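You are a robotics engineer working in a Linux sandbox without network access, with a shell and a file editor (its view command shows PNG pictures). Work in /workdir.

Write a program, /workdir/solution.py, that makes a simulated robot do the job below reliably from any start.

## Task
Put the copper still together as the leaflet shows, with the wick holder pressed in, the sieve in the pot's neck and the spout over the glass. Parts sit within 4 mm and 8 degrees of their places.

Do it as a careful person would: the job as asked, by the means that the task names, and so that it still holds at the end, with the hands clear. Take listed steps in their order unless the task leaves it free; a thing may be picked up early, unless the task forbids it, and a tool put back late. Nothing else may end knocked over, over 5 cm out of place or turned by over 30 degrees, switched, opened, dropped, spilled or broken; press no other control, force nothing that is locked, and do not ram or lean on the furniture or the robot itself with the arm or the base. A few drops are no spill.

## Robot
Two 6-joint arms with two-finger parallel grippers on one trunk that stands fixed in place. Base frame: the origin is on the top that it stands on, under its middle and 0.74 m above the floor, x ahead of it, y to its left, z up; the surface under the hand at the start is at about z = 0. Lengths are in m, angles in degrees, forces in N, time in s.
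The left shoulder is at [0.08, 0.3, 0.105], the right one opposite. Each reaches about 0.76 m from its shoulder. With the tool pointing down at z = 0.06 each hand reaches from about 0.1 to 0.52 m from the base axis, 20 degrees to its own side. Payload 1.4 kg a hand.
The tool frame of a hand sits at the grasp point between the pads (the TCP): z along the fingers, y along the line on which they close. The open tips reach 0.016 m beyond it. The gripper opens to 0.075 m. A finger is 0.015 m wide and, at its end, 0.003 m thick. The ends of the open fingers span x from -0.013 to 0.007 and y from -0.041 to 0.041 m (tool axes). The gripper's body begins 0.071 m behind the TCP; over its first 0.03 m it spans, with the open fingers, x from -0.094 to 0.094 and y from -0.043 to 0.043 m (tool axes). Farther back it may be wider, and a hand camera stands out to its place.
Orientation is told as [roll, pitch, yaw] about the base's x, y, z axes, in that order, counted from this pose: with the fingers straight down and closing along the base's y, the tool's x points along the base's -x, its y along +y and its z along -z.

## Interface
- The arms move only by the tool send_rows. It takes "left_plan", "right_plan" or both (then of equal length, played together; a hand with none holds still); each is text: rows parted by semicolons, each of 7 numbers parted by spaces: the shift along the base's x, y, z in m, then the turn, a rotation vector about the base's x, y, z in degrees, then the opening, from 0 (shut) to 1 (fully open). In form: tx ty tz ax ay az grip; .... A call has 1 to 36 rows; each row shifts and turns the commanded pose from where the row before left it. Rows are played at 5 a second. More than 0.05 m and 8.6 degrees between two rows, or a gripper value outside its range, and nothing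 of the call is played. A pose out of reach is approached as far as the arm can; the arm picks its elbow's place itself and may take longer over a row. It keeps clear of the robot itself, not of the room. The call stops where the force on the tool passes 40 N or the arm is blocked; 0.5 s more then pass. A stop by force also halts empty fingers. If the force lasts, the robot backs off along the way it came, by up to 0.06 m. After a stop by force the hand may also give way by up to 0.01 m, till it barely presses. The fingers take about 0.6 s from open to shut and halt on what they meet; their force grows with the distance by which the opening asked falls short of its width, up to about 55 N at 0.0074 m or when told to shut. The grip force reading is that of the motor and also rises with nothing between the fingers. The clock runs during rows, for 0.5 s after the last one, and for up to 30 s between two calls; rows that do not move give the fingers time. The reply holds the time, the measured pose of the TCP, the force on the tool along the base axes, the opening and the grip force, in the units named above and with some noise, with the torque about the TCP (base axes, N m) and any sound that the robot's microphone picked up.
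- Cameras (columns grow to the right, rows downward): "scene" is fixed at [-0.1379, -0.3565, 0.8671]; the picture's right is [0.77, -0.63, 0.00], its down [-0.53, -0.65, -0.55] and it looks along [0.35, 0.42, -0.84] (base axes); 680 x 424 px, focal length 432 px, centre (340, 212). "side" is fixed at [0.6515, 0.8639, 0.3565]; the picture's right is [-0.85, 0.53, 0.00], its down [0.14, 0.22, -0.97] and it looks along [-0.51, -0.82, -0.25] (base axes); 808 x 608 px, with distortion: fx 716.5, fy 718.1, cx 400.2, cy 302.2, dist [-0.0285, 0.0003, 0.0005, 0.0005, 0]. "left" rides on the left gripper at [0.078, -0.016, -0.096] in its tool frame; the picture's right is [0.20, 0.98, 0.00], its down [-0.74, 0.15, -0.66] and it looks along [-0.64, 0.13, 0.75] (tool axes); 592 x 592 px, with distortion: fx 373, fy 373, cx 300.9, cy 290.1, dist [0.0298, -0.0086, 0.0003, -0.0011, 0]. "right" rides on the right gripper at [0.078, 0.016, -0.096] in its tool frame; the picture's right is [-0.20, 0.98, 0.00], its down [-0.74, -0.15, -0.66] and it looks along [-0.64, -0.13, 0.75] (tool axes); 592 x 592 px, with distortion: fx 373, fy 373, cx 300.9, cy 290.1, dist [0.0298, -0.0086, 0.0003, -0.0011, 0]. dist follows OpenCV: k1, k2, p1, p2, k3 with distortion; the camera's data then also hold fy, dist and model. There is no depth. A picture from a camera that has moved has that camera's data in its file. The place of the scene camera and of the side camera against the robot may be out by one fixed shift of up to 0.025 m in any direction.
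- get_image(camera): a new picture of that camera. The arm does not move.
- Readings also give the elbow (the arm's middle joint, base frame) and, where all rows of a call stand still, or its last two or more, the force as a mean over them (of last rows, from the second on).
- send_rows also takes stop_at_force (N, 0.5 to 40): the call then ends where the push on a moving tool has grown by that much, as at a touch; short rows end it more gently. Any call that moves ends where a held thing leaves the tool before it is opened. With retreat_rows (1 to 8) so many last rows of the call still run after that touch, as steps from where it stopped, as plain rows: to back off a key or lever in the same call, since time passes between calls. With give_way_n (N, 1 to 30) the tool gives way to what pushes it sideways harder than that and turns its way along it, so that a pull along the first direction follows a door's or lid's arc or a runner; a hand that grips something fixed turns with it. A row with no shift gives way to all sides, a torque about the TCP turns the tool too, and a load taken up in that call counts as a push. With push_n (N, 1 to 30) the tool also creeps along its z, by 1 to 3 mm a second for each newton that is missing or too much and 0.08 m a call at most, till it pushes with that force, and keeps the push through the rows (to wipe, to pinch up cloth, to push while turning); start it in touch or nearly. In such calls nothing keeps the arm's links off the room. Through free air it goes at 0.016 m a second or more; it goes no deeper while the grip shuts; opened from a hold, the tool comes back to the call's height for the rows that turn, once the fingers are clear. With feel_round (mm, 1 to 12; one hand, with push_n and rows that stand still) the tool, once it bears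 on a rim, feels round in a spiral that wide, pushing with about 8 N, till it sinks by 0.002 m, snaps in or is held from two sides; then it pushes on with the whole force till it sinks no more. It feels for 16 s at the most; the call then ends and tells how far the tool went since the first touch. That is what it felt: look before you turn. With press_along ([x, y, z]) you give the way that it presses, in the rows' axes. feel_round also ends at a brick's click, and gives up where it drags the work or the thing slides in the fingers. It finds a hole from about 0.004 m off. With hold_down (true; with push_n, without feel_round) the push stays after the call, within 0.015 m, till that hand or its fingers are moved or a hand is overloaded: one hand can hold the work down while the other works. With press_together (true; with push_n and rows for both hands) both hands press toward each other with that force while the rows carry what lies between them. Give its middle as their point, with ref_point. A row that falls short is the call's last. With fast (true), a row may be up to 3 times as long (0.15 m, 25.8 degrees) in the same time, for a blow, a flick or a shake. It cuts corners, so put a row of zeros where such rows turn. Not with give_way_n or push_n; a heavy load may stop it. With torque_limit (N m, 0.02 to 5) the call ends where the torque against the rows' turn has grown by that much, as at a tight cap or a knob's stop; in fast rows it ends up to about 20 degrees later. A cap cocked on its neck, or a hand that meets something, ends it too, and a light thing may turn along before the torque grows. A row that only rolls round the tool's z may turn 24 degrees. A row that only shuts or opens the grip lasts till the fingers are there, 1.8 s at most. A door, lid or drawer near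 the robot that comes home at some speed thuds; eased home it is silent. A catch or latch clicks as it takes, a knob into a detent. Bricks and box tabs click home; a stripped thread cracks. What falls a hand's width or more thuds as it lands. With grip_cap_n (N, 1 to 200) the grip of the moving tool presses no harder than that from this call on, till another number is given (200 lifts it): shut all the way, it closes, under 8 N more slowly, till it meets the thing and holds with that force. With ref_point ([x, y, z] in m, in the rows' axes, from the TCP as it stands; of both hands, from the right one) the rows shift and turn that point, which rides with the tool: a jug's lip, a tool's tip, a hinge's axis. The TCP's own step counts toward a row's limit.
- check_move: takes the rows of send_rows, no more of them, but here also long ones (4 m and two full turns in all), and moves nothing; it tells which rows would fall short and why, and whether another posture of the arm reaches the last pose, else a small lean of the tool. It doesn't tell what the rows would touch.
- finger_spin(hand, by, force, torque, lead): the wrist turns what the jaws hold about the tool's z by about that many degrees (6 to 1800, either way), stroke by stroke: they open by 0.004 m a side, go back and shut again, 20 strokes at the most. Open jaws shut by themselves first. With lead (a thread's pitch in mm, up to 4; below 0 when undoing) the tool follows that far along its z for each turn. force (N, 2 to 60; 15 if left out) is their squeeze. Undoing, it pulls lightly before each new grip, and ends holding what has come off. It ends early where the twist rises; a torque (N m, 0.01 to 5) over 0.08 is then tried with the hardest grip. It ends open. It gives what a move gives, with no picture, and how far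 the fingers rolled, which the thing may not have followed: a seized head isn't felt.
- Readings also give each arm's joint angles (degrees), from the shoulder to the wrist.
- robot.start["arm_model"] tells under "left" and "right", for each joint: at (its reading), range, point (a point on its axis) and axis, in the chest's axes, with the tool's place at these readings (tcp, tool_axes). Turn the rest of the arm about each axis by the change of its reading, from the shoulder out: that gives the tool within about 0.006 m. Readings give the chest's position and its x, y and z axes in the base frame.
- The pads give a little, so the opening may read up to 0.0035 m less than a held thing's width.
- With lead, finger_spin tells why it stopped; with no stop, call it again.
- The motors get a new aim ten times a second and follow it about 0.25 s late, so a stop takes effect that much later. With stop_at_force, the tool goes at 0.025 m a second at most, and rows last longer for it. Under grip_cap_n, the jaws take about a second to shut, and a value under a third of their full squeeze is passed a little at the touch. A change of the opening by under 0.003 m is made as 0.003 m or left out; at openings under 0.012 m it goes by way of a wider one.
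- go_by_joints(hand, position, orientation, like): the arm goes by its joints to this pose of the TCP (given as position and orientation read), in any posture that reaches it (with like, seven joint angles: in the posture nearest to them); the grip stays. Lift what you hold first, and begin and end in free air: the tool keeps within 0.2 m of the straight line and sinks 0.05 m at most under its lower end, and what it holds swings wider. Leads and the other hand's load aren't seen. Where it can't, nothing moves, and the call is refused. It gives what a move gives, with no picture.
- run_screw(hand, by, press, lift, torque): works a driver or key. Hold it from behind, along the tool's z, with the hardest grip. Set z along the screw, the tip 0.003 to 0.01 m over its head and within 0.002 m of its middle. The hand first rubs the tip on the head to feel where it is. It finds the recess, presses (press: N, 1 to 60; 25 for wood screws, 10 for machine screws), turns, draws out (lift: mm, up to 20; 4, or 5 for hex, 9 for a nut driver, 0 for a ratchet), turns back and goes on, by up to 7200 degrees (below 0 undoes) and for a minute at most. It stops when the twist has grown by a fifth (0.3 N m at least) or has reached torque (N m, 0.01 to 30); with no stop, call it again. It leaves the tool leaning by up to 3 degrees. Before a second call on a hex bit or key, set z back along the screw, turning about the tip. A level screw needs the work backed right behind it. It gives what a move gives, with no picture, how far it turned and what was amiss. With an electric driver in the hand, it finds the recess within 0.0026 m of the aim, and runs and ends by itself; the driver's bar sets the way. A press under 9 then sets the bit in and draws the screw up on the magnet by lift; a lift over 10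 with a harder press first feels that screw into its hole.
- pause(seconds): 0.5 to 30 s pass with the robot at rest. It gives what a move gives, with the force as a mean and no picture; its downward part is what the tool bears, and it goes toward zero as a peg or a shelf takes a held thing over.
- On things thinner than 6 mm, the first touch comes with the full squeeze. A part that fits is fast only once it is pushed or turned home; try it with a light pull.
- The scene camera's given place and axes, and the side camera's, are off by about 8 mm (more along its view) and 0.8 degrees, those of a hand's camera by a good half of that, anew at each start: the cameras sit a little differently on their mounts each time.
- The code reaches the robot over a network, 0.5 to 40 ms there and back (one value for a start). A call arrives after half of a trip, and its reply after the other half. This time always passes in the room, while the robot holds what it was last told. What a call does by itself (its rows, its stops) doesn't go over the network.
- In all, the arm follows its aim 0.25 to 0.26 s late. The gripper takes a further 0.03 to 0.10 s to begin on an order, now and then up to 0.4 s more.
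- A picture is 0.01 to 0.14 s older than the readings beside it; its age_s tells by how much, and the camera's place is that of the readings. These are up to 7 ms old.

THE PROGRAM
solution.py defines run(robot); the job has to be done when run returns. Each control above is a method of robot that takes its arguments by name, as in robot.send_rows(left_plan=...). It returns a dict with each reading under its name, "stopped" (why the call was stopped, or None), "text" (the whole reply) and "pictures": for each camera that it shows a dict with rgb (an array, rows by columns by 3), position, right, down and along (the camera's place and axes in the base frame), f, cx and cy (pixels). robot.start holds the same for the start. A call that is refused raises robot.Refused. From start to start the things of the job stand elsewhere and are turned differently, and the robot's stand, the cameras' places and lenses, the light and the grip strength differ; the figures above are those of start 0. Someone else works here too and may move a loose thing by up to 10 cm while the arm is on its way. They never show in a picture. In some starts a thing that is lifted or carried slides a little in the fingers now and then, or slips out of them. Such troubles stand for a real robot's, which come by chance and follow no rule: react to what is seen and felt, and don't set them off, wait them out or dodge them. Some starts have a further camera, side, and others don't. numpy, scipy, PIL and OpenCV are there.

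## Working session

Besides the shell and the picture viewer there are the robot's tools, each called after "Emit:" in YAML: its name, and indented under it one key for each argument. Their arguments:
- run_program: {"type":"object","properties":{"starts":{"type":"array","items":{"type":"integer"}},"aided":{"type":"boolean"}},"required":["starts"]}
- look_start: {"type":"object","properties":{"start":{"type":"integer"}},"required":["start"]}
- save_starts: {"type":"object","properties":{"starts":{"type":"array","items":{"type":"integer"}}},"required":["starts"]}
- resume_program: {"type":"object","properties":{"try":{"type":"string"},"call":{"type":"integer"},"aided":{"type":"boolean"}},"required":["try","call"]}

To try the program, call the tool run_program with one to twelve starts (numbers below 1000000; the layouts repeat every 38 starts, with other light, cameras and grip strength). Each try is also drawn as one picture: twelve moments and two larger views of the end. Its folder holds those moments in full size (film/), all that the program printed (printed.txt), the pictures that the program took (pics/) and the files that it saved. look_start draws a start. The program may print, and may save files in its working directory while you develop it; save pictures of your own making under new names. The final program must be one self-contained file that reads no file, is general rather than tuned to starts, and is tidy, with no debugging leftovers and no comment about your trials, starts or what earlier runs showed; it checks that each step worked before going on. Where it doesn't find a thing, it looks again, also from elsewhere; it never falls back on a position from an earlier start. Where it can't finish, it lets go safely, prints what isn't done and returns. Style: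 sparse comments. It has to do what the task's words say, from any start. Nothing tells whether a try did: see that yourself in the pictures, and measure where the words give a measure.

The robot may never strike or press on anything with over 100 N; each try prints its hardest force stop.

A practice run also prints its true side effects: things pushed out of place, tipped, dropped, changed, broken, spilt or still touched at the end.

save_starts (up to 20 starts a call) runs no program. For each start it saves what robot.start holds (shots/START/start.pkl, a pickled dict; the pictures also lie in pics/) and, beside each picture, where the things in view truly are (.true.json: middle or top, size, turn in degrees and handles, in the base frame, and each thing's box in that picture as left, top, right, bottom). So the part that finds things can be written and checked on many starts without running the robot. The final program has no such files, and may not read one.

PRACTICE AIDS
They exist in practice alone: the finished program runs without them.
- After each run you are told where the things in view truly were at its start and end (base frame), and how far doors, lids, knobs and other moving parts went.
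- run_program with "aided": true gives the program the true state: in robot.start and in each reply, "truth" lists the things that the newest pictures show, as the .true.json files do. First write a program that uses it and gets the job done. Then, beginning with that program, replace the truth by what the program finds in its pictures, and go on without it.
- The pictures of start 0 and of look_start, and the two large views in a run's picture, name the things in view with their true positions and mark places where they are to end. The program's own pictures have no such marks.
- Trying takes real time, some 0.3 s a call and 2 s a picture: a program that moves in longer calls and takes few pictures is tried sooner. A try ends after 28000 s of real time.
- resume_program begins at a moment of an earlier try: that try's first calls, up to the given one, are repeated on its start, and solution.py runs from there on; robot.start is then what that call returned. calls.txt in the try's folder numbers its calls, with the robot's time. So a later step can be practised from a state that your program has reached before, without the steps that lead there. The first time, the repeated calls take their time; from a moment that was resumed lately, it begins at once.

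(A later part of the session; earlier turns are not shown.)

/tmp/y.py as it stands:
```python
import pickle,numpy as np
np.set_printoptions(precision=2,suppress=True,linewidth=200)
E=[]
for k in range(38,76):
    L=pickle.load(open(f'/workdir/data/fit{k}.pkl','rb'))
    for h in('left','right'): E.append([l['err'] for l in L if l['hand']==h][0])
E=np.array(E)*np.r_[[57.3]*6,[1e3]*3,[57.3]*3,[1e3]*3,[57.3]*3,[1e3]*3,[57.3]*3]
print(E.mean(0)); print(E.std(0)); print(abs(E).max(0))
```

```bash
cd /workdir/dev; cat ../tmp/l1.log; ps aux --sort=-%cpu | head -4 | cut -c1-150; pkill -f label.py; (python3 label.py $(seq 38 75) > ../tmp/l1.log 2>&1 &); cp /tmp/y.py y.py; python3 y.py; rm y.py; python3 replay.py 020_start76:14 020_start77:14 020_start78 020_start79:14 020_start83 020_start88:14 019_start41 019_start38:20
```

```text
start38 qa 0.45 0.31 {'coil': (742, 714, 270, 90, array([0.1, 0.4, 0.4])), 'wick': (120, 42, 179, 90, array([-0.2, -0.4, -0.4]))} [] [] [330.1  225.15]
USER       PID %CPU %MEM    VSZ   RSS TTY      STAT START   TIME COMMAND
root      3870  0.7  0.0      0     0 ?        I    01:13   0:36 [kdamond.0]
[ 0.06  0.54 -0.03  0.42 -0.24  0.34  0.3   0.87 -1.99  0.06  0.06 -0.    1.2  -0.12 -3.48  0.04 -0.92  0.    0.19 -0.06 -0.22  0.01  0.02  0.01]
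[0.38 0.37 0.46 2.2  1.49 2.11 2.6  2.64 4.38 0.29 0.43 0.52 8.89 2.51 2.37 0.22 0.31 0.07 0.36 0.41 0.22 0.09 0.05 0.06]
[ 0.97  1.18  1.53  5.86  4.64  5.77  6.77  6.11 12.89  0.73  1.9   1.56 24.12  8.98  8.48  0.72  1.64  0.17  1.13  1.27  0.69  0.2   0.2   0.17]
020_start76 10s missing ['board', 'leaflet', 'wick', 'thermometer'] off glas 4/0 leaf False pipe pipe[ 0.9 -3.2 -0.3]/0.3(0.0)
020_start77 10s missing ['wick'] off  leaf [-4. -6.] pipe pipe[-5.3 -5.7 -0.2]/0.3(0.0)
020_start78 1s missing ['board', 'leaflet', 'burner', 'wick', 'trivet', 'pot', 'sieve', 'column', 'dome', 'glass', 'thermometer'] off  leaf False pipe pipe[ 2.5  0.8 -0.4]/0.3(0.0)
020_start79 11s missing ['wick'] off burn 3/0 pail 18/0 coil 6/-1 pipe 3/0 ther 4/0 leaf [-1.  2.] pipe pipe[ 1.4  0.3 -0.5]/0.5(0.0)
020_start83 5s missing ['wick', 'column', 'coil', 'thermometer'] off  leaf [-6. 68.] pipe pipe[-7.1  0.5 -0.8]/0.6(0.0)
020_start88 11s missing ['wick', 'glass', 'thermometer'] off triv 3/0 pot 5/0 colu 3/0 dome 3/0 pail 22/0 coil 4/0 pipe 4/0 leaf [ -7. -20.] pipe pipe[ -8.6 -12.9   0.1]/0.3(0.0)
019_start41 9s missing ['board', 'leaflet', 'wick', 'trivet', 'thermometer'] off pot 9/49 siev 9/0 colu 8/0 dome 12/0 glas 8/0 pail 4/0 pipe 8/0 leaf False pipe pipe[ -0.1 -21.5   0.2]/0.3(0.0)
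019_start38 12s missing ['wick'] off glas 5/0 leaf [-3. 15.] pipe pipe[ 2.7 11.  -0.5]/0.2(0.0)
```

```bash
cd /workdir; tail -5 tmp/l1.log; ps aux | grep python | head; wc -l src/*.py dev/*.py; ls data | head -100; free -m
```

```text
start38 qa 0.45 0.31 {'coil': (742, 713, 270, 90, array([0.1, 0.4, 0.4])), 'wick': (120, 42, 179, 90, array([-0.1, -0.4, -0.4]))} [] [] [330.1  225.16]
start39 qa 0.45 0.23 {'coil': (863, 808, 270, 91, array([-0.7,  0.6,  0. ])), 'wick': (88, 23, 180, 90, array([ 0.2, -0.2,  0. ]))} [] [] [330.57 125.25]
agent     5551  0.0  0.0   4320  2612 ?        S    02:36   0:00 grep python
   143 src/a_kin.py
   218 src/b_geom.py
    94 src/c_models.py
   337 src/d_world.py
   122 src/e_motion.py
    61 src/f_net.py
   447 src/g_sight.py
   268 src/h_plan.py
   305 src/i_job.py
   123 dev/ba.py
    48 dev/collect.py
    45 dev/data.py
    22 dev/errfit.py
    99 dev/ex.py
    17 dev/exp1.py
    34 dev/exp2.py
   215 dev/geom.py
    99 dev/kin.py
    91 dev/label.py
    14 dev/mont.py
    84 dev/pmodel.py
    14 dev/q1.py
    21 dev/q2.py
    45 dev/refine.py
    30 dev/replay.py
    27 dev/rv.py
    66 dev/sfm.py
  1987 dev/still.py
    16 dev/t2.py
    21 dev/t3.py
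    18 dev/tplan.py
   152 dev/train.py
    31 dev/truth.py
    82 dev/wrap.py
  5396 total
boot.pkl
fit38.pkl
fit39.pkl
fit40.pkl
fit41.pkl
fit42.pkl
fit43.pkl
fit44.pkl
fit45.pkl
fit46.pkl
fit47.pkl
fit48.pkl
fit49.pkl
fit50.pkl
fit51.pkl
fit52.pkl
fit53.pkl
fit54.pkl
fit55.pkl
fit56.pkl
fit57.pkl
fit58.pkl
fit59.pkl
fit60.pkl
fit61.pkl
fit62.pkl
fit63.pkl
fit64.pkl
fit65.pkl
fit66.pkl
fit67.pkl
fit68.pkl
fit69.pkl
fit70.pkl
fit71.pkl
fit72.pkl
fit73.pkl
fit74.pkl
fit75.pkl
r1.pkl
s38.pkl
s39.pkl
s40.pkl
s41.pkl
s42.pkl
s43.pkl
s44.pkl
s45.pkl
s46.pkl
s47.pkl
s48.pkl
s49.pkl
s50.pkl
s51.pkl
s52.pkl
s53.pkl
s54.pkl
s55.pkl
s56.pkl
s57.pkl
s58.pkl
s59.pkl
s60.pkl
s61.pkl
s62.pkl
s63.pkl
s64.pkl
s65.pkl
s66.pkl
s67.pkl
s68.pkl
s69.pkl
s70.pkl
s71.pkl
s72.pkl
s73.pkl
s74.pkl
s75.pkl
w.pkl
w0.pkl
w1.pkl
w2.pkl
               total        used        free      shared  buff/cache   available
Mem:            3984        1173        2341          13         699        2811
Swap:              0           0           0
```

```bash
cd /workdir; cat src/a_kin.py src/b_geom.py
```

```text
"""Puts the copper still together with two arms and their hand cameras."""
import base64
import zlib
from collections import namedtuple
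from functools import cache, cached_property

import cv2
import numpy as np
from scipy.sparse.csgraph import dijkstra
from scipy.spatial import ConvexHull, cKDTree
from scipy.spatial.transform import Rotation

MM, DEG = 1e-3, np.pi / 180
UP = np.array([0.0, 0.0, 1.0])
FAR = 0.05


class Trouble(Exception):
    """A step did not go as planned."""


# ---------------------------------------------------------------- poses

def dot(a, b):
    return (a * b).sum(-1)


def norm(v):
    return np.linalg.norm(v, axis=-1)


def unit(v):
    v = np.asarray(v, float)
    return v / np.maximum(norm(v), 1e-12)[..., None]


def pose(R=None, p=(0, 0, 0)):
    p = np.asarray(p, float)
    R = np.eye(3) if R is None else np.asarray(R, float)
    T = np.zeros(np.broadcast_shapes(R.shape[:-2], p.shape[:-1]) + (4, 4))
    T[..., :3, :3], T[..., :3, 3], T[..., 3, 3] = R, p, 1
    return T


def shift(p):
    return pose(None, p)


def spin(axis, angle):
    """Turns about the x, y or z axis (0, 1, 2)."""
    c, s, i, j = np.cos(angle), np.sin(angle), (axis + 1) % 3, (axis + 2) % 3
    T = np.zeros(np.shape(angle) + (4, 4)) + np.eye(4)
    T[..., i, i], T[..., i, j], T[..., j, i], T[..., j, j] = c, -s, s, c
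    return T


def inv(T):
    R = T[..., :3, :3].swapaxes(-1, -2)
    return pose(R, -(R @ T[..., :3, 3:])[..., 0])


def apply(T, points):
    return np.asarray(points) @ T[..., :3, :3].swapaxes(-1, -2) + (T[..., None, :3, 3] if T.ndim > 2 else T[:3, 3])


def nudge(T, step):
    """T shifted by step[:3] and turned about its origin by step[3:], both in the outer axes."""
    return pose(Rotation.from_rotvec(step[..., 3:]).as_matrix() @ T[..., :3, :3], T[..., :3, 3] + step[..., :3])


def offset(A, B):
    """The step that nudges A to B."""
    turn = Rotation.from_matrix(B[..., :3, :3] @ A[..., :3, :3].swapaxes(-1, -2)).as_rotvec()
    return np.concatenate([B[..., :3, 3] - A[..., :3, 3], turn], -1)


def small(step):
    return nudge(np.eye(4), np.asarray(step, float))


def tilt(T):
    return np.arccos(np.clip(T[..., 2, 2], -1, 1))


def heading(T):
    return np.arctan2(T[1, 0] - T[0, 1], T[0, 0] + T[1, 1])


# ---------------------------------------------------------------- kinematics

SIDE = {'left': 1.0, 'right': -1.0}
DOWN = np.diag([-1.0, 1.0, -1.0])
UPPER, FORE, FORE_BEND, WRIST, TOOL_Z, TOOL_X = 0.264, 0.25224, 13.76 * DEG, 0.074, 0.1663, 0.044
LIMITS = DEG * np.array([[-145, -80, 42, -88, -80, -118], [145, 110, 165, 88, 80, 118]])
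FULL = 0.075


def foot(hand):
    return np.array([0.06, 0.3 * SIDE[hand], 0.105])


def links(q):
    """Frames of the upper arm, forearm, wrist and tool, from the arm's foot."""
    q = np.moveaxis(np.asarray(q, float), -1, 0)
    upper = spin(2, q[0]) @ shift([0.02, 0, 0]) @ spin(1, q[1])
    fore = upper @ shift([0, 0, UPPER]) @ spin(1, q[2])
    wrist = fore @ shift([-FORE * np.sin(FORE_BEND), 0, FORE * np.cos(FORE_BEND)]) @ spin(1, q[3])
    tool = wrist @ shift([0, 0, WRIST]) @ spin(0, -q[4]) @ spin(2, q[5]) @ shift([TOOL_X, 0, TOOL_Z])
    return upper, fore, wrist, tool


def joints(T):
    """Joint angles for tool poses given from the arm's foot; out of reach, the elbow is straight."""
    x, z = T[..., :3, 0], T[..., :3, 2]
    knuckle = T[..., :3, 3] - TOOL_Z * z - TOOL_X * x
    q0 = np.arctan2(knuckle[..., 1], knuckle[..., 0])
    out = np.stack([np.cos(q0), np.sin(q0), 0 * q0], -1)
    across = np.cross(UP, out)
    pitch = np.arctan2(dot(z, out), z[..., 2]) % (2 * np.pi)
    r, h = dot(knuckle, out) - 0.02 - WRIST * np.sin(pitch), knuckle[..., 2] - WRIST * np.cos(pitch)
    bend = np.arccos(np.clip((r * r + h * h - UPPER ** 2 - FORE ** 2) / (2 * UPPER * FORE), -1, 1))
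    q1 = np.arctan2(r, h) - np.arctan2(FORE * np.sin(bend), UPPER + FORE * np.cos(bend))
    x0 = out * np.cos(pitch)[..., None] - UP * np.sin(pitch)[..., None]
    return np.stack([q0, q1, bend + FORE_BEND, pitch - q1 - bend - FORE_BEND,
                     np.arcsin(np.clip(dot(z, across), -1, 1)), np.arctan2(dot(x, np.cross(z, x0)), dot(x, x0))], -1)


def room(q):
    """How far the joints are from their limits and the wrist from the base axis, as an angle."""
    elbow, pitch = q[..., 1] + q[..., 2], q[..., 1:4].sum(-1)
    out = 0.02 + UPPER * np.sin(q[..., 1]) + FORE * np.sin(elbow - FORE_BEND) + WRIST * np.sin(pitch)
    return np.minimum(np.minimum(q - LIMITS[0], LIMITS[1] - q).min(-1), 4 * (out - 0.06))


def read_pose(reply, hand):
    R = Rotation.from_euler('xyz', reply[hand + '_orientation'], degrees=True).as_matrix() @ DOWN
    return pose(R, reply[hand + '_position'])


def mount(hand):
    s = SIDE[hand]
    u, _, vt = np.linalg.svd([[0.2031 * s, -0.7389, -0.6425], [0.9792, 0.1533 * s, 0.1333 * s], [0, -0.6562, 0.7546]])
    return pose(u @ vt, [0.078, -0.016 * s, -0.096])
from a_kin import *


# ---------------------------------------------------------------- solids

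def spread(counts):
    """For runs of the given lengths: the run of each element and the fraction along it."""
    counts = np.maximum(np.ceil(counts), 1).astype(int)
    run = np.repeat(np.arange(len(counts)), counts)
    return run, (np.arange(len(run)) - (np.cumsum(counts) - counts)[run] + 0.5) / counts[run]


def bezier(points, count):
    a, b, c, d = np.array(points, float)
    t = np.linspace(0, 1, count)[:, None]
    return (1 - t) ** 3 * a + 3 * t * (1 - t) ** 2 * b + 3 * t * t * (1 - t) * c + t ** 3 * d


class Lathe:
    """A turned solid about z. Profile rows: radius, height (mm) and the label of the faces from there on."""

    def __init__(self, profile, at=(0, 0, 0), notch=0.0):
        self.rz = np.array([p[:2] for p in profile], float) * MM
        self.at, self.notch, self.labels = np.array(at, float) * MM, notch * MM, []
        for p in profile[:-1]:
            self.labels.append(p[2] if len(p) > 2 else self.labels[-1])
        self.step = np.diff(self.rz, axis=0)
        self.normal = unit(self.step[:, ::-1] * [1, -1])
        middle = (self.rz[:, 1].min() + self.rz[:, 1].max()) / 2
        self.centre, self.radius = self.at + middle * UP, norm(self.rz - [0, middle]).max()

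    def kept(self, x, y):
        return (x < 0) | (abs(y) >= self.notch)

    def place(self, rz, turn):
        return np.c_[rz[:, 0] * np.cos(turn), rz[:, 0] * np.sin(turn), rz[:, 1]]

    def hit(self, eye, rays):
        o = eye - self.at
        (r0, z0), (dr, dz) = self.rz[:-1].T, self.step.T
        flat = abs(dz) < 1e-7
        slope = dr / np.where(flat, 1, dz)
        aa, ab = dot(rays[:, :2], rays[:, :2])[:, None], (rays[:, :2] @ o[:2])[:, None]
        rise = rays[:, 2:] + 1e-12
        a, b = r0 + slope * (o[2] - z0), slope * rise
        A, B = aa - b * b, ab - a * b
        disc = B * B - A * (o[:2] @ o[:2] - a * a)
        t = (-B - np.sign(dz) * np.sqrt(np.maximum(disc, 0))) / (A + 1e-18)
        u = np.where(disc > 0, (o[2] + t * rise - z0) / np.where(flat, 1, dz), -1)
        t[:, flat] = (z0[flat] - o[2]) / rise
        r2 = o[:2] @ o[:2] + t[:, flat] * (2 * ab + t[:, flat] * aa)
        u[:, flat] = (np.sqrt(np.maximum(r2, 0)) - r0[flat]) / dr[flat]
        ok = (u >= 0) & (u <= 1) & (t > 0)
        if self.notch:
            ok &= self.kept(o[0] + t * rays[:, :1], o[1] + t * rays[:, 1:2])
        t[~ok] = np.inf
        return t.min(1), t.argmin(1)

    def edges(self, eye, spacing):
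        """Points on the creases and the outline, their directions and the outward normals there."""
        o = eye - self.at
        far, bearing = np.hypot(o[0], o[1]), np.arctan2(o[1], o[0])
        (r, z), n, before = self.rz[:-1].T, self.normal, np.roll(self.normal, 1, 0)
        i, u = spread(2 * np.pi * r / spacing)
        turn = 2 * np.pi * u
        view = np.c_[far * np.cos(turn - bearing) - r[i], o[2] - z[i]]
        front, front_before = dot(view, n[i]) > 0, dot(view, before[i]) > 0
        crease = (dot(n, before) < 0.8) | (np.array(self.labels) != np.roll(self.labels, 1))
        ok = (r[i] > 0) & ((front != front_before) | (front & crease[i]))
        i, turn = i[ok], turn[ok]
        c = (r - n[:, 1] * (o[2] - z) / (n[:, 0] + 1e-12)) / (far + 1e-12)
        j, u = spread(norm(self.step) / spacing)
        j, u = j[abs(c[j]) < 1], u[abs(c[j]) < 1]
        side = bearing + np.r_[np.arccos(c[j]), -np.arccos(c[j])]
        j, u = np.tile(j, 2), np.tile(u, 2)
        points = self.place(np.r_[self.rz[i], self.rz[j] + u[:, None] * self.step[j]], np.r_[turn, side])
        along = np.r_[np.c_[-np.sin(turn), np.cos(turn), 0 * turn], unit(self.place(self.step[j], side))]
        out = self.place(np.r_[unit(n + before)[i], n[j]], np.r_[turn, side])
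        ok = self.kept(points[:, 0], points[:, 1])
        return points[ok] + self.at, along[ok], out[ok]

    @cached_property
    def field(self):
        cell, corner = 0.5 * MM, np.array([0, self.rz[:, 1].min() - FAR])
        solid = np.zeros(((self.rz.max(0) + FAR - corner) / cell + 2).astype(int)[::-1], np.uint8)
        cv2.fillPoly(solid, [np.rint((self.rz - corner) / cell).astype(np.int32)], 1)
        inside, outside = (cv2.distanceTransform(m, cv2.DIST_L2, cv2.DIST_MASK_PRECISE) for m in (solid, 1 - solid))
        return cell, corner[1], (outside - inside) * cell

    def distance(self, points):
        cell, low, field = self.field
        x, y, z = (points - self.at).T
        row = np.clip((z - low) / cell + 0.5, 0, len(field) - 1).astype(int)
        return field[row, np.minimum(np.hypot(x, y) / cell + 0.5, field.shape[1] - 1).astype(int)]

    def balls(self, spacing):
        j, u = spread(norm(self.step) / spacing)
        rz = self.rz[j] + (u - u[np.searchsorted(j, j)])[:, None] * self.step[j]
        i, u = spread(2 * np.pi * rz[:, 0] / spacing)
        return np.c_[self.place(rz[i], 2 * np.pi * u) + self.at, 0 * u]


class Tube:
    """A round tube along a path (mm)."""

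    def __init__(self, path, thickness, label):
        self.path, self.bore, self.labels = np.array(path, float) * MM, thickness * MM / 2, [label]
        self.beads = self.middle(0.4 * self.bore)
        self.tree = cKDTree(self.beads)
        self.centre = (self.path.min(0) + self.path.max(0)) / 2
        self.radius = norm(self.path - self.centre).max() + self.bore

    def middle(self, spacing):
        length = np.r_[0, np.cumsum(norm(np.diff(self.path, axis=0)))]
        s = np.linspace(0, length[-1], int(length[-1] / spacing) + 2)
        return np.stack([np.interp(s, length, a) for a in self.path.T], 1)

    def hit(self, eye, rays):
        c = self.beads - eye
        mid = rays @ c.T
        i, j = np.nonzero(mid > np.sqrt(np.maximum(dot(c, c) - self.bore ** 2, 0)))
        t = np.full(len(rays), np.inf)
        np.minimum.at(t, i, mid[i, j] - np.sqrt(np.maximum(mid[i, j] ** 2 - dot(c, c)[j] + self.bore ** 2, 0)))
        return t, np.zeros(len(t), int)

    def edges(self, eye, spacing):
        mid = self.middle(spacing)
        along = unit(np.gradient(mid, axis=0))
        view = eye - mid - along * dot(eye - mid, along)[:, None]
        lean = np.minimum(self.bore / norm(view), 1)[:, None]
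        side = np.cross(along, unit(view)) * np.sqrt(1 - lean ** 2)
        out = np.r_[unit(view) * lean + side, unit(view) * lean - side]
        return np.r_[mid, mid] + self.bore * out, np.r_[along, along], out

    def distance(self, points):
        return self.tree.query(points, distance_upper_bound=2 * FAR)[0] - self.bore

    def balls(self, spacing):
        mid = self.middle(spacing)
        return np.c_[mid, np.full(len(mid), self.bore)]


class Hull:
    """The convex hull of some corners (mm)."""

    def __init__(self, corners, label):
        self.corners, self.labels = np.array(corners, float) * MM, [label]
        hull = ConvexHull(self.corners)
        self.planes = np.unique(hull.equations.round(9), axis=0)
        n = hull.equations[:, :3]
        sides = np.array([(*np.delete(hull.simplices[f], k), f, g) for f in range(len(n))
                          for k, g in enumerate(hull.neighbors[f]) if f < g and n[f] @ n[g] < 0.9999])
        self.ends, self.faces = sides[:, :2], n[sides[:, 2:]]
        self.centre = (self.corners.min(0) + self.corners.max(0)) / 2
        self.radius = norm(self.corners - self.centre).max()

    def hit(self, eye, rays):
        rate = rays @ self.planes[:, :3].T + 1e-15
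        t = -(self.planes[:, :3] @ eye + self.planes[:, 3]) / rate
        near, far = np.where(rate < 0, t, -np.inf).max(1), np.where(rate > 0, t, np.inf).min(1)
        return np.where((near < far) & (near > 0), near, np.inf), np.zeros(len(t), int)

    def edges(self, eye, spacing):
        a, b = self.corners[self.ends.T]
        front = dot(self.faces, (eye - a)[:, None]) > 0
        shown = (front[:, 0] != front[:, 1]) | (front[:, 0] & (dot(self.faces[:, 0], self.faces[:, 1]) < 0.8))
        i, u = spread(norm(b - a) / spacing)
        i, u = i[shown[i]], u[shown[i]]
        return a[i] + (b - a)[i] * u[:, None], unit(b - a)[i], unit(self.faces.sum(1))[i]

    def distance(self, points):
        return (self.planes[:, :3] @ points.T + self.planes[:, 3:]).max(0)

    def balls(self, spacing):
        return np.c_[self.corners, np.zeros(len(self.corners))]


def box(xs, ys, zs, label=''):
    return Hull([(x, y, z) for x in xs for y in ys for z in zs], label)


class Shape:
    """Some solids that make one body."""

    def __init__(self, *solids):
        self.solids = solids
        points = np.concatenate([s.balls(5 * MM) for s in solids])
        self.low, self.high = (points[:, :3] - points[:, 3:]).min(0), (points[:, :3] + points[:, 3:]).max(0)
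        self.centre = (self.low + self.high) / 2
        self.radius = (norm(points[:, :3] - self.centre) + points[:, 3]).max() + MM

    @cached_property
    def balls(self):
        spacing = 4 * MM + self.radius / 7
        balls = np.concatenate([s.balls(spacing) for s in self.solids])
        balls = balls[np.argsort(-norm(balls[:, :3] - self.centre))]
        return balls[np.unique(np.rint(balls[:, :3] / spacing), axis=0, return_index=True)[1]]

    @cached_property
    def classes(self):
        return [np.array([LABELS.index(label) for label in s.labels]) for s in self.solids]

    def cast(self, T, eye, rays):
        """Distance to the first face that each ray meets, and the class of that face."""
        eye, rays = apply(inv(T), eye), rays @ T[:3, :3]
        best, kind = np.full(len(rays), np.inf), np.zeros(len(rays), int)
        for solid, classes in zip(self.solids, self.classes):
            c = solid.centre - eye
            mid = rays @ c
            near = np.flatnonzero((c @ c - mid * mid < solid.radius ** 2) & (mid > -solid.radius))
            if len(near):
                t, face = solid.hit(eye, rays[near])
                nearer = t < best[near]
                best[near[nearer]], kind[near[nearer]] = t[nearer], classes[face[nearer]]
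        return best, kind

    def distance(self, points):
        return np.min([s.distance(points) for s in self.solids], 0)
```

```bash
cd /workdir; cat src/c_models.py src/d_world.py
```

```text
from b_geom import *


# ---------------------------------------------------------------- the kit (mm)

def ring(inner, outer, low, high, bevel, label, **more):
    return Lathe([(inner, low, label), (outer, low), (outer, high), (inner + bevel, high), (inner, high - bevel),
                  (inner, low)], **more)


def post(radius, low, high, label, at):
    return Lathe([(0, low, label), (radius, low), (radius, high), (0, high)], at=at)


def helix():
    turn = np.linspace(270, 1440, 80) * DEG
    return np.r_[bezier([(0, 0, 33.5), (-16.8, -3.4, 36.5), (-15.7, -23.9, 38.3), (0, -21.9, 40)], 14)[:-1],
                 np.c_[21.9 * np.cos(turn), 21.9 * np.sin(turn), 29.14 + 2.305 * turn],
                 bezier([(21.9, 0, 87.1), (23.7, 13.9, 88.5), (3.3, 17.3, 91), (0, 0, 91.8)], 14)[1:]]


def finger():
    tip = [(x, y, z) for x, z, thick in ((-5, 15.5, 2.3), (6.1, 15.5, 2.3), (6.4, 12.9, 2.8)) for y in (0, thick)]
    mid = [(-27.9, 0, -16.6), (7.9, 0, -16.6), (-27.9, 6.6, -16.6), (8.5, 6.6, -16.6)]
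    top = [(x, y, -58) for x in (-55.8, 10.7) for y in (0, 21.9)]
    root = [(x, y, -71) for x in (-100, 10.7) for y in (0, 21.9)]
    return Shape(Hull(tip + mid, 'hand'), Hull(mid + top, 'hand'), Hull(top + root, 'hand'))


LEGS = [(43 * np.cos(a * DEG), 43 * np.sin(a * DEG), 0) for a in (90, 210, 330)]
SHAPES = {
    'board': Shape(
        box((-64.4, 230), (-64.6, 64.6), (0, 20), 'board'),
        ring(24.6, 28, 20, 27, 1.1, 'board ring'),
        ring(20.7, 24.1, 20, 25, 1.1, 'board ring', at=(196, 0, 0)),
        *(ring(4.3, 7.9, 20, 32, 1.1, 'board socket', at=at) for at in LEGS),
        ring(36.5, 41.1, 70, 84, 1.5, 'board rim', at=(130, 0, 0), notch=8),
        Lathe([(0, 20, 'board stand'), (35.9, 20), (25.4, 25.5), (25.4, 57), (32, 64.9), (41, 64.9), (41, 70), (0, 70)],
              at=(130, 0, 0)),
        box((280.2, 480.6), (-77.5, -33.1), (0, 20), 'board strip'),
        box((275.6, 445.8), (122, 158.2), (0, 7.8), 'board rack'),
        post(13, 7.8, 104, 'board rack', (295.7, 140.1, 0)), post(13, 7.8, 22, 'board rack', (425.7, 140.1, 0))),
    'leaflet': Shape(
        Hull([(x, y, z) for x in (-210.4, 210.4) for y, z in ((-96.7, 4.5), (50.4, 259.7), (53, 258.3), (-94, 0))],
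             'leaflet')),
    'burner': Shape(Lathe(
        [(0, 0, 'burner'), (23, 0), (23.9, 1), (23.9, 18.8, 'burner top'), (12.1, 30), (8.1, 30), (7.3, 29.2),
         (7.3, 18.4), (0, 18.4)])),
    'wick': Shape(Lathe(
        [(0, 0, 'wick plug'), (5.5, 0), (6.6, 1.1), (6.7, 9.2, 'wick'), (11, 9.2), (11, 20.8),
         (3, 20.8, 'wick tip'), (3.1, 28.1), (0, 28.1)])),
    'trivet': Shape(
        ring(37.7, 47.9, 58.1, 67.9, 1.5, 'trivet'),
        *(Lathe([(0, 0, 'trivet leg'), (2.6, 0), (3.6, 1), (3.6, 58.1), (0, 58.1)], at=at) for at in LEGS)),
    'pot': Shape(Lathe(
        [(0, 0, 'pot'), (34.6, 0), (35.6, 1), (35.6, 7.7), (43.2, 7.7), (47, 16), (49.2, 24), (50, 32), (48.9, 40),
         (46.3, 48), (41.6, 56), (33.8, 63), (24, 70, 'pot neck'), (24, 89.9), (21.9, 89.9), (20.7, 88.6, 'pot inside'),
         (20.7, 71), (17, 71), (17, 70), (40, 40), (33, 5), (0, 5)])),
    'sieve': Shape(Lathe(
        [(0, 0, 'sieve'), (19.8, 0), (19.8, 2.5), (2.6, 2.5, 'sieve knob'), (2.6, 20), (6.1, 22.5), (6.3, 34.2),
         (5, 36.5), (0, 36.5)])),
    'column': Shape(Lathe(
        [(17, 0, 'column foot'), (19.3, 0), (20.1, 0.8), (20.1, 11.6, 'column'), (23.9, 11.6), (23.9, 29.5),
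         (24.1, 29.5), (24.1, 36.8), (23.9, 36.8), (23.9, 56.8), (22, 56.8), (20.7, 55.4, 'column inside'), (20.7, 15.6),
         (17, 15.6), (17, 0)])),
    'dome': Shape(Lathe(
        [(0, 0, 'dome foot'), (19, 0), (19.9, 0.9), (19.9, 11.8), (23.8, 11.8, 'dome'), (27.2, 18), (29, 24), (29.4, 30),
         (28.3, 36.5), (24.3, 44), (17.4, 50), (11.6, 56), (9.5, 60.2, 'dome neck'), (9.5, 74), (7.4, 74), (5.5, 72.1),
         (5.5, 60), (0, 60)])),
    'glass': Shape(Lathe(
        [(0, 0, 'glass'), (19.3, 0), (20.1, 40), (17, 40, 'glass inside'), (17, 6), (0, 6)])),
    'pail': Shape(
        Lathe([(0, 0, 'pail'), (34.5, 0), (35.5, 1), (35.5, 85.3), (37.5, 86.9), (37.5, 89.7), (33.6, 89.7, 'pail inside'),
               (33.6, 2.5), (12, 2.5), (12, 33), (9.8, 33), (5.7, 22), (5.7, 2.5), (0, 2.5)]),
        Tube([(34, 0, 11.5), (54.4, 0, 9.3), (59.9, 0, 4)], 6.2, 'pail spout')),
    'coil': Shape(
        Lathe([(0, 0, 'coil stem'), (4, 0), (5, 1), (5, 33.3), (0, 33.3)]),
        Tube(helix(), 6.85, 'coil'),
        Lathe([(0, 90.8, 'coil cup'), (4.7, 90.8), (9, 99.3), (9, 116.3), (10.7, 122), (8.9, 122), (5.5, 117.7),
               (5.5, 105), (0, 105)])),
    'pipe': Shape(
        Lathe([(0, 81.2, 'pipe end'), (4, 81.2), (5, 82.2), (5, 93.2), (10.3, 93.2), (10.3, 95.5), (6.1, 98.7, 'pipe well'),
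               (6.1, 132.7), (3.7, 132.7), (2.8, 131.8), (2.8, 112), (0, 112)]),
        Lathe([(0, 0, 'pipe end'), (4, 0), (5, 1), (5, 11.8), (10.3, 11.8), (10.3, 14.1), (6.1, 17.3), (0, 17.3)],
              at=(130, 0, 0)),
        Tube(bezier([(0, 0, 98.8), (38.4, 0, 133.7), (139.4, 0, 127.8), (130, 0, 20.3)], 40), 9.6, 'pipe')),
    'thermometer': Shape(Lathe(
        [(0, 0, 'thermometer stem'), (2, 0), (2.5, 0.5), (2.5, 19, 'thermometer'), (14.9, 19), (14.9, 30.4),
         (14.1, 30.4, 'thermometer dial'), (0, 30.4)])),
}
FIXTURES, PARTS = list(SHAPES)[:2], list(SHAPES)[2:]
FINGER, PALM = finger(), Shape(box((-100, 12), (-43, 43), (-95, -68), 'hand'))
LABELS = ['', 'hand', *dict.fromkeys(label for shape in SHAPES.values() for s in shape.solids for label in s.labels)]
OWNER = np.array([list(SHAPES).index(label.split()[0]) if k > 1 else -1 for k, label in enumerate(LABELS)])
from c_models import *


# ---------------------------------------------------------------- the robot's body

def balls_of(*rows):
    return np.array([ball for row in rows for ball in row], float) * MM


LINK_BALLS = [
    balls_of([(0, 0, z, 36) for z in (70, 115, 160, 205)], [(0, 0, 264, 48)]),
    balls_of([(-35, 0, 15, 42), (-60, 0, 55, 36), (-60, 0, 245, 42)], [(-60, 0, z, 32) for z in (95, 130, 165, 200)]),
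    balls_of([(0, 0, 40, 38), (-48, 0, 74, 44), (0, 0, 74, 38)]),
    balls_of([(-44, 0, -115, 33), (-44, 0, -148, 33)],
             [(x, y, -83, 19) for x in (-84, -58, -32, -6) for y in (-30, 0, 30)])]
CAMERA_BALLS = balls_of([(0, -8, -130, 12), (25, -11, -125, 10), (50, -14, -119, 10), (86, -18, -107, 14)],
                        [(*apply(mount('left'), MM * np.array([x, y, z - 13.5])) / MM, 7)
                         for x in (-7.5, 7.5) for y in (-7.5, 7.5) for z in (-7.5, 7.5)])
FINGER_BALLS = balls_of(*([(x, r, z, r) for x in xs] for z, r, xs in (
    (14, 2.3, (-3, 4)), (7, 2.5, (-9, -2, 5)), (0, 3, (-13, -4, 5)), (-8, 3.7, (-18, -7, 4)), (-17, 5, (-23, -10, 3)),
    (-29, 7.5, (-30, -14, 2)), (-44, 10.5, (-37, -18, 0)), (-63, 12, (-84, -67, -50, -33, -16, 0)))))
FOOT_BALLS = balls_of([(0, 0, -75, 45), (0, 0, -35, 45), (0, 0, 0, 62)])
MAST_BALLS = balls_of([(0, 0, 25, 60), (0, 0, 70, 50), (-60, 0, 780, 130)],
                      [(-170 * t, 0, 100 + 500 * t, 28) for t in np.linspace(0, 1, 14)])
PLATE = Shape(box((-36, 36), (-100, 100), (0, 8)))
ARM_DOUBT = np.r_[[0.025] * 6, [3.5 * MM, 3.5 * MM, 6 * MM], [0.008] * 3, [6 * MM] * 3, [0.01] * 3, [0.6 * MM] * 3, [0.002] * 3]


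class Arm:
    """An arm: its motor angles, and the errors of its joints, camera, foot and present posture."""

    def __init__(self, hand):
        self.hand, self.error = hand, np.zeros(24)
        self.q, self.gap, self.load = np.zeros(6), FULL, None

    def base(self, error):
        return shift(foot(self.hand)) @ small(error[..., 12:18])

    def frames(self, q=None, error=None):
        error = self.error if error is None else error
        *rest, tool = (self.base(error) @ T for T in links((self.q if q is None else q) + error[..., :6]))
        return *rest, tool @ small(error[..., 18:])

    def tool(self, q=None, error=None):
        return self.frames(q, error)[-1]

    def lens(self, error=None):
        return mount(self.hand) @ small((self.error if error is None else error)[..., 6:12])

    def solve(self, T):
        return joints(inv(self.base(self.error)) @ T @ inv(small(self.error[18:]))) - self.error[:6]

    def hand_balls(self, gap):
        finger = FINGER_BALLS + [0, gap / 2, 0, 0]
        return np.r_[LINK_BALLS[3], CAMERA_BALLS * [1, SIDE[self.hand], 1, 1], finger, finger * [1, -1, 1, 1]]

    def balls(self, q, gap, extra=np.zeros((0, 4))):
        sets = [*LINK_BALLS[:3], np.r_[self.hand_balls(gap), extra]]
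        points = np.concatenate([apply(T, b[:, :3]) for T, b in zip(self.frames(q), sets)], -2)
        return points, np.concatenate(sets)[:, 3]

    def height(self, q):
        points, radii = self.balls(q, self.gap)
        return (points[..., 2] - radii)[..., len(LINK_BALLS[0]):].min(-1)


# ---------------------------------------------------------------- the scene

def block(xs, ys, zs):
    return Shape(box(*(np.array(span) / MM for span in (xs, ys, zs))))


LEAFLET_ROOM = Shape(Hull([(x, y, z) for x in (-214, 214) for y, z in ((-102, 0), (48, 268), (100, 268), (100, 0))], ''))
ROUND_TABLE = [block((-1.5, -0.66), (-1, 1), (0, 0.35)), block((0.85, 1.5), (-1, 1), (0, 0.35)),
               block((-1.5, 1.5), (0.39, 1), (0, 1))]
BEYOND_SHOULDERS = [block((-1, 1), (0.53, 1.5), (0, 0.3)), block((-1, 1), (-1.5, -0.53), (0, 0.3))]
AHEAD = Shape(Hull([(x, y, z) for y in (-900, 900) for x, z in ((390, 0), (540, 270), (900, 270), (900, 0))], ''),
              box((590, 900), (-900, 900), (0, 1000)))


def separation(a, ra, b, rb):
    """The least gap between two sets of balls, for each row of the first."""
    square = dot(a, a)[..., None] + dot(b, b)[..., None, :] - 2 * a @ b.swapaxes(-1, -2)
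    return (np.sqrt(np.maximum(square, 0)) - ra[:, None] - rb).min((-1, -2))


class World:
    """Where everything is thought to be. A held thing's pose is kept in the frame of the tool."""

    def __init__(self):
        self.arms = {hand: Arm(hand) for hand in SIDE}
        self.poses, self.proof, self.last_seen, self.clues = {}, {}, {}, {}
        sizes = {**dict.fromkeys(SIDE, 24), **dict.fromkeys(SHAPES, 6)}
        ends = np.cumsum(list(sizes.values()))
        self.slots = {key: np.arange(end - size, end) for (key, size), end in zip(sizes.items(), ends)}
        self.cov = np.diag(np.r_[ARM_DOUBT, ARM_DOUBT, np.ones(6 * len(SHAPES))] ** 2)

    def holder(self, name):
        return next((arm for arm in self.arms.values() if arm.load == name), None)

    def other(self, arm):
        return next(a for a in self.arms.values() if a is not arm)

    def where(self, name):
        arm = self.holder(name)
        return arm.tool() @ self.poses[name] if arm else self.poses[name]

    def centre(self, name):
        return apply(self.where(name), SHAPES[name].centre)

    def put(self, name, T, doubt):
        slot = self.slots[name]
        self.poses[name], self.proof[name] = T, 0
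        self.cov[slot], self.cov[:, slot] = 0, 0
        self.cov[slot, slot] = np.square(doubt)

    def forget(self, name):
        self.last_seen[name] = self.centre(name)
        del self.poses[name], self.proof[name]
        for arm in self.arms.values():
            arm.load = None if arm.load == name else arm.load

    def assume(self, name, T, doubt):
        """Takes it as a measurement that the thing stands at T."""
        slot = self.slots[name]
        gain = self.cov[:, slot] @ np.linalg.inv(self.cov[np.ix_(slot, slot)] + np.diag(np.square(doubt)))
        self.restore(self.state(), gain @ offset(self.poses[name], T))
        self.cov = self.cov - gain @ self.cov[slot]

    def cruise(self):
        """The height above which no loose or unknown thing can be in the way."""
        return 0.11 if {*FIXTURES, 'pipe'} <= set(self.poses) else 0.165

    def on_table(self, points, margin=0.0):
        if 'board' not in self.poses:
            return (abs(points[..., :2] - [0.33, 0]) < [0.3 + margin, 0.55 + margin]).all(-1)
        return (abs(apply(inv(self.poses['board']), points)[..., :2] - [0.055, 0]) < [0.56 + margin, 0.3 + margin]).all(-1)

    def loosen(self, key, doubt):
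        slot = self.slots[key][-len(doubt):]
        self.cov[slot, slot] += np.square(doubt)

    def state(self):
        return {hand: arm.error for hand, arm in self.arms.items()}, dict(self.poses)

    def restore(self, state, step=None):
        """Goes back to an earlier state, changed by a step."""
        step = np.zeros(len(self.cov)) if step is None else step
        for hand, error in state[0].items():
            self.arms[hand].error = error + step[self.slots[hand]]
        self.poses = {name: nudge(T, step[self.slots[name]]) if step[self.slots[name]].any() else T
                      for name, T in state[1].items()}

    def move(self, arm, q, gap):
        """Takes new readings. What was known of the error of the old posture fades."""
        kept, slot = np.exp(-travel(q, arm.q) / 0.15), self.slots[arm.hand][18:]
        arm.q, arm.gap, arm.error = q, gap, arm.error * np.repeat([1, kept], [18, 6])
        self.cov[slot] *= kept
        self.cov[:, slot] *= kept
        self.loosen(arm.hand, ARM_DOUBT[18:] * np.sqrt(1 - kept ** 2))

    def obstacles(self, without):
        found = [(LEAFLET_ROOM if name == 'leaflet' else SHAPES[name], self.where(name))
                 for name in self.poses if name not in without]
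        found += [(PLATE, shift(foot(hand) * [1, 1, 0])) for hand in SIDE]
        if 'board' in self.poses:
            found += [(shape, self.poses['board']) for shape in ROUND_TABLE]
        else:
            found += [(shape, np.eye(4)) for shape in BEYOND_SHOULDERS]
        return found if 'leaflet' in self.poses else found + [(AHEAD, np.eye(4))]

    def gaps(self, points, radii, without=(), table=True):
        """The distance of each ball from the table and the things on it."""
        flat, r = points.reshape(-1, 3), np.broadcast_to(radii, points.shape[:-1]).ravel()
        gap = np.minimum(flat[:, 2] - r + (0 if table else 1), FAR)
        for shape, T in self.obstacles(without):
            centre, half = apply(T, shape.centre), abs(T[:3, :3]) @ (shape.high - shape.low) / 2
            near = np.flatnonzero(abs(flat[:, 2] - centre[2]) < half[2] + r + gap)
            for k in (1, 0):
                near = near[abs(flat[near, k] - centre[k]) < half[k] + r[near] + gap[near]]
            if len(near):
                gap[near] = np.minimum(gap[near], shape.distance(apply(inv(T), flat[near])) - r[near])
        return gap.reshape(points.shape[:-1])

    def clearance(self, arm, q, gap, without=(), load=None, alone=False, tips=1.0):
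        """How far the arm keeps from everything in each posture. A load is a name and its pose in the tool."""
        extra = np.zeros((0, 4))
        if load:
            extra = SHAPES[load[0]].balls
            extra, without = np.c_[apply(load[1], extra[:, :3]), extra[:, 3]], (*without, load[0])
        points, radii = arm.balls(q, gap, extra)
        upper, hand = len(LINK_BALLS[0]), sum(map(len, LINK_BALLS[:3]))
        best = (self.gaps(points[:, upper:], radii[upper:], without) * np.where(radii[upper:] < 6 * MM, tips, 1)).min(1)
        other = self.other(arm)
        fixed = [MAST_BALLS, FOOT_BALLS + [*foot(other.hand), 0]]
        if not alone:
            fixed.append(np.column_stack(other.balls(other.q, other.gap))[:hand + len(LINK_BALLS[3]) + 4])
            fixed.append([[*other.tool()[:3, 3], 0.05]])
        fixed, own = np.concatenate(fixed), FOOT_BALLS + [*foot(arm.hand), 0]
        some = np.flatnonzero((radii > 0.01) | (np.arange(len(radii)) % 5 == 0))
        far = some[some >= hand]
        body = np.minimum(separation(points[:, some], radii[some], fixed[:, :3], fixed[:, 3]),
                          separation(points[:, far], radii[far], own[:, :3], own[:, 3]))
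        body = np.minimum(body, separation(points[:, far], radii[far], points[:, :upper], radii[:upper]))
        return np.minimum(best, body - 0.01)

    def cast(self, eye, rays, without=()):
        """Distance and class of what each ray meets first."""
        best, kind = np.full(len(rays), np.inf), np.zeros(len(rays), int)
        bodies = [(SHAPES[name], self.where(name)) for name in self.poses if name not in without]
        for arm in self.arms.values():
            bodies += [(PALM, arm.tool()), *((FINGER, T) for T in fingers(arm.tool(), arm.gap))]
        for shape, T in bodies:
            c = apply(T, shape.centre) - eye
            mid = rays @ c
            near = np.flatnonzero((c @ c - mid * mid < shape.radius ** 2) & (mid > -shape.radius))
            if len(near):
                t, face = shape.cast(T, eye, rays[near])
                nearer = t < best[near]
                best[near[nearer]], kind[near[nearer]] = t[nearer], face[nearer]
        return best, kind

    def behind_robot(self, arm, eye, rays, reach):
        """Which rays meet the mast, a foot or the other arm within their reach."""
        other = self.other(arm)
        balls = np.r_[np.column_stack(other.balls(other.q, other.gap))[:sum(map(len, LINK_BALLS)) + 4], MAST_BALLS,
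                      np.column_stack(arm.balls(arm.q, arm.gap))[:len(LINK_BALLS[0])],
                      np.concatenate([FOOT_BALLS + [*foot(hand), 0] for hand in SIDE])]
        c = balls[:, :3] - eye
        mid = rays @ c.T
        return ((mid > 0) & (mid < reach[:, None]) & (dot(c, c) - mid * mid < (balls[:, 3] + 4 * MM) ** 2)).any(1)


def fingers(tool, gap):
    return [tool @ shift([0, s * gap / 2, 0]) @ np.diag([1.0, s, 1, 1]) for s in (1, -1)]


# ---------------------------------------------------------------- paths

LEVER = np.array([0.45, 0.45, 0.35, 0.25, 0.2, 0.12])


def travel(a, b):
    return norm((a - b) * LEVER)


def route(world, arm, goal, gap, rng):
    """Postures that lead to the goal with as wide a berth as can be had, or None."""
    load = (arm.load, world.poses[arm.load]) if arm.load else None
    ends = np.array([arm.q, goal])
    at_ends, room_at_ends, low_at_ends = world.clearance(arm, ends, gap, load=load), room(ends), arm.height(ends)
    leaning = tilt(arm.tool(ends) @ load[1]).max() + 35 * DEG if load else None

    def free(q, berth):
        away = travel(q[:, None], ends)
        ok = room(q) > min(room_at_ends.min() - 0.01, 0.03)
        ok &= arm.height(q) > np.minimum((low_at_ends - 5 * MM + 0.3 * away).min(1), cruise)
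        ok &= world.clearance(arm, q, gap, load=load) > np.minimum((at_ends - 2 * MM + 0.15 * away).min(1), berth)
        return ok & (tilt(arm.tool(q) @ load[1]) < leaning) if load else ok

    def passable(a, b, berth):
        return free(np.linspace(a, b, int(travel(a, b) / 0.01) + 2), berth).all()

    for berth, count in ((0.035, 60), (0.025, 150), (0.015, 250), (0.008, 300)):
        cruise = 0 if len(world.poses) == len(SHAPES) and (load or berth < 0.02) else world.cruise()
        if passable(*ends, berth):
            return [goal]
        near = ends[0] + np.clip(rng.uniform(-0.4, 1.4, (4 * count, 1)), 0, 1) * (ends[1] - ends[0])
        wander = near + rng.normal(0, 1, near.shape) * rng.uniform(0.05, 0.6, (len(near), 1)) - [0, 0.15, 0.1, 0, 0, 0]
        moved = rng.normal(0, 0.05, (len(near), 3)) + rng.uniform(0, 0.12, (len(near), 1)) * UP
        raised = arm.solve(shift(moved) @ arm.tool(near))
        nodes = np.clip(np.where(rng.random((len(near), 1)) < 0.5, wander, raised), LIMITS[0] + 0.06, LIMITS[1] - 0.06)
        nodes = np.r_[ends, nodes[free(nodes, berth + 5 * MM)][:count]]
        length = travel(nodes[:, None], nodes)
        cost, checked = length + 0.4 * length ** 2 + 0.08, set()
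        for _ in range(2 * count):
            before = dijkstra(cost, indices=1, return_predecessors=True)[1]
            if before[0] < 0:
                break
            path = [0]
            while path[-1] != 1:
                path.append(before[path[-1]])
            for i, j in zip(path, path[1:]):
                if (i, j) not in checked and not passable(nodes[i], nodes[j], berth):
                    cost[i, j] = cost[j, i] = 0
                    break
                checked.add((i, j))
            else:
                return list(nodes[path[1:]])
    return None


# ---------------------------------------------------------------- places to look from

def choose_view(world, arm, points, weights, spans, rng, berth=0.03):
    """The posture from which the camera sees most of the weighted points at about their distances, and its worth."""
    count = 6000
    picks = rng.choice(len(points), count, p=weights / weights.sum())
    bearing = np.arctan2(*(points[picks] - foot(arm.hand))[:, 1::-1].T)
    turn, pitch, roll = (rng.normal(0, 1, (3, count)).T * [0.7, 0.45, 0.9] + [0, 0.4, 0]).T
    camera = spin(2, bearing + turn) @ spin(1, -pitch) @ pose(DOWN) @ spin(2, roll) @ arm.lens()
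    sight = unit(np.c_[rng.uniform(-0.25, 0.25, count), rng.uniform(-0.45, -0.25, count), np.ones(count)])
    sight = (camera[:, :3, :3] @ sight[..., None])[..., 0]
    camera[:, :3, 3] = points[picks] - sight * (spans[picks] * rng.uniform(0.7, 1.4, count))[:, None]
    q = arm.solve(camera @ inv(arm.lens()))
    q = q[(room(q) > 0.06) & (sight[:, 2] < -0.2)][:1200]
    q = q[arm.height(q) > world.cruise() + 5 * MM][:400]
    if not len(q):
        return 0, None
    cameras = arm.tool(q) @ arm.lens()
    shown = quality(cameras, points, spans)
    price = 1 + 0.7 * travel(q, arm.q)
    order = np.argsort(-(shown @ weights) / price)[:200]
    load = (arm.load, world.poses[arm.load]) if arm.load else None
    order = order[world.clearance(arm, q[order], arm.gap, load=load) > berth][:12]
    best, now = (0, None), arm.q
    for k in order:
        some = np.flatnonzero(shown[k])
        arm.q = q[k]
        open_view = unhidden(world, arm, cameras[k, :3, 3], points[some])
        arm.q = now
        best = max(best, ((shown[k] * weights)[some] @ open_view / price[k], q[k]), key=lambda pair: pair[0])
    return best


def quality(cameras, points, spans):
    """How well each camera shows each point, from 0 to 1, if nothing stands between."""
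    v = apply(inv(cameras), points)
    reach, drop = norm(v), cameras[..., 2, 3:] - points[:, 2]
    x, y = np.moveaxis(v[..., :2] / np.maximum(v[..., 2:], MM), -1, 0)
    inside = np.clip(np.minimum(0.76 - abs(x), np.minimum(y + 0.74, -0.02 - y)) / 0.15, 0, 1)
    return inside * np.clip(2 - reach / spans, 0, 1) * np.clip(0.25 + drop / reach, 0, 1)


def unhidden(world, arm, eye, points):
    rays, reach = unit(points - eye), norm(points - eye)
    return (world.cast(eye, rays)[0] > reach - 3 * MM) & ~world.behind_robot(arm, eye, rays, reach)
```

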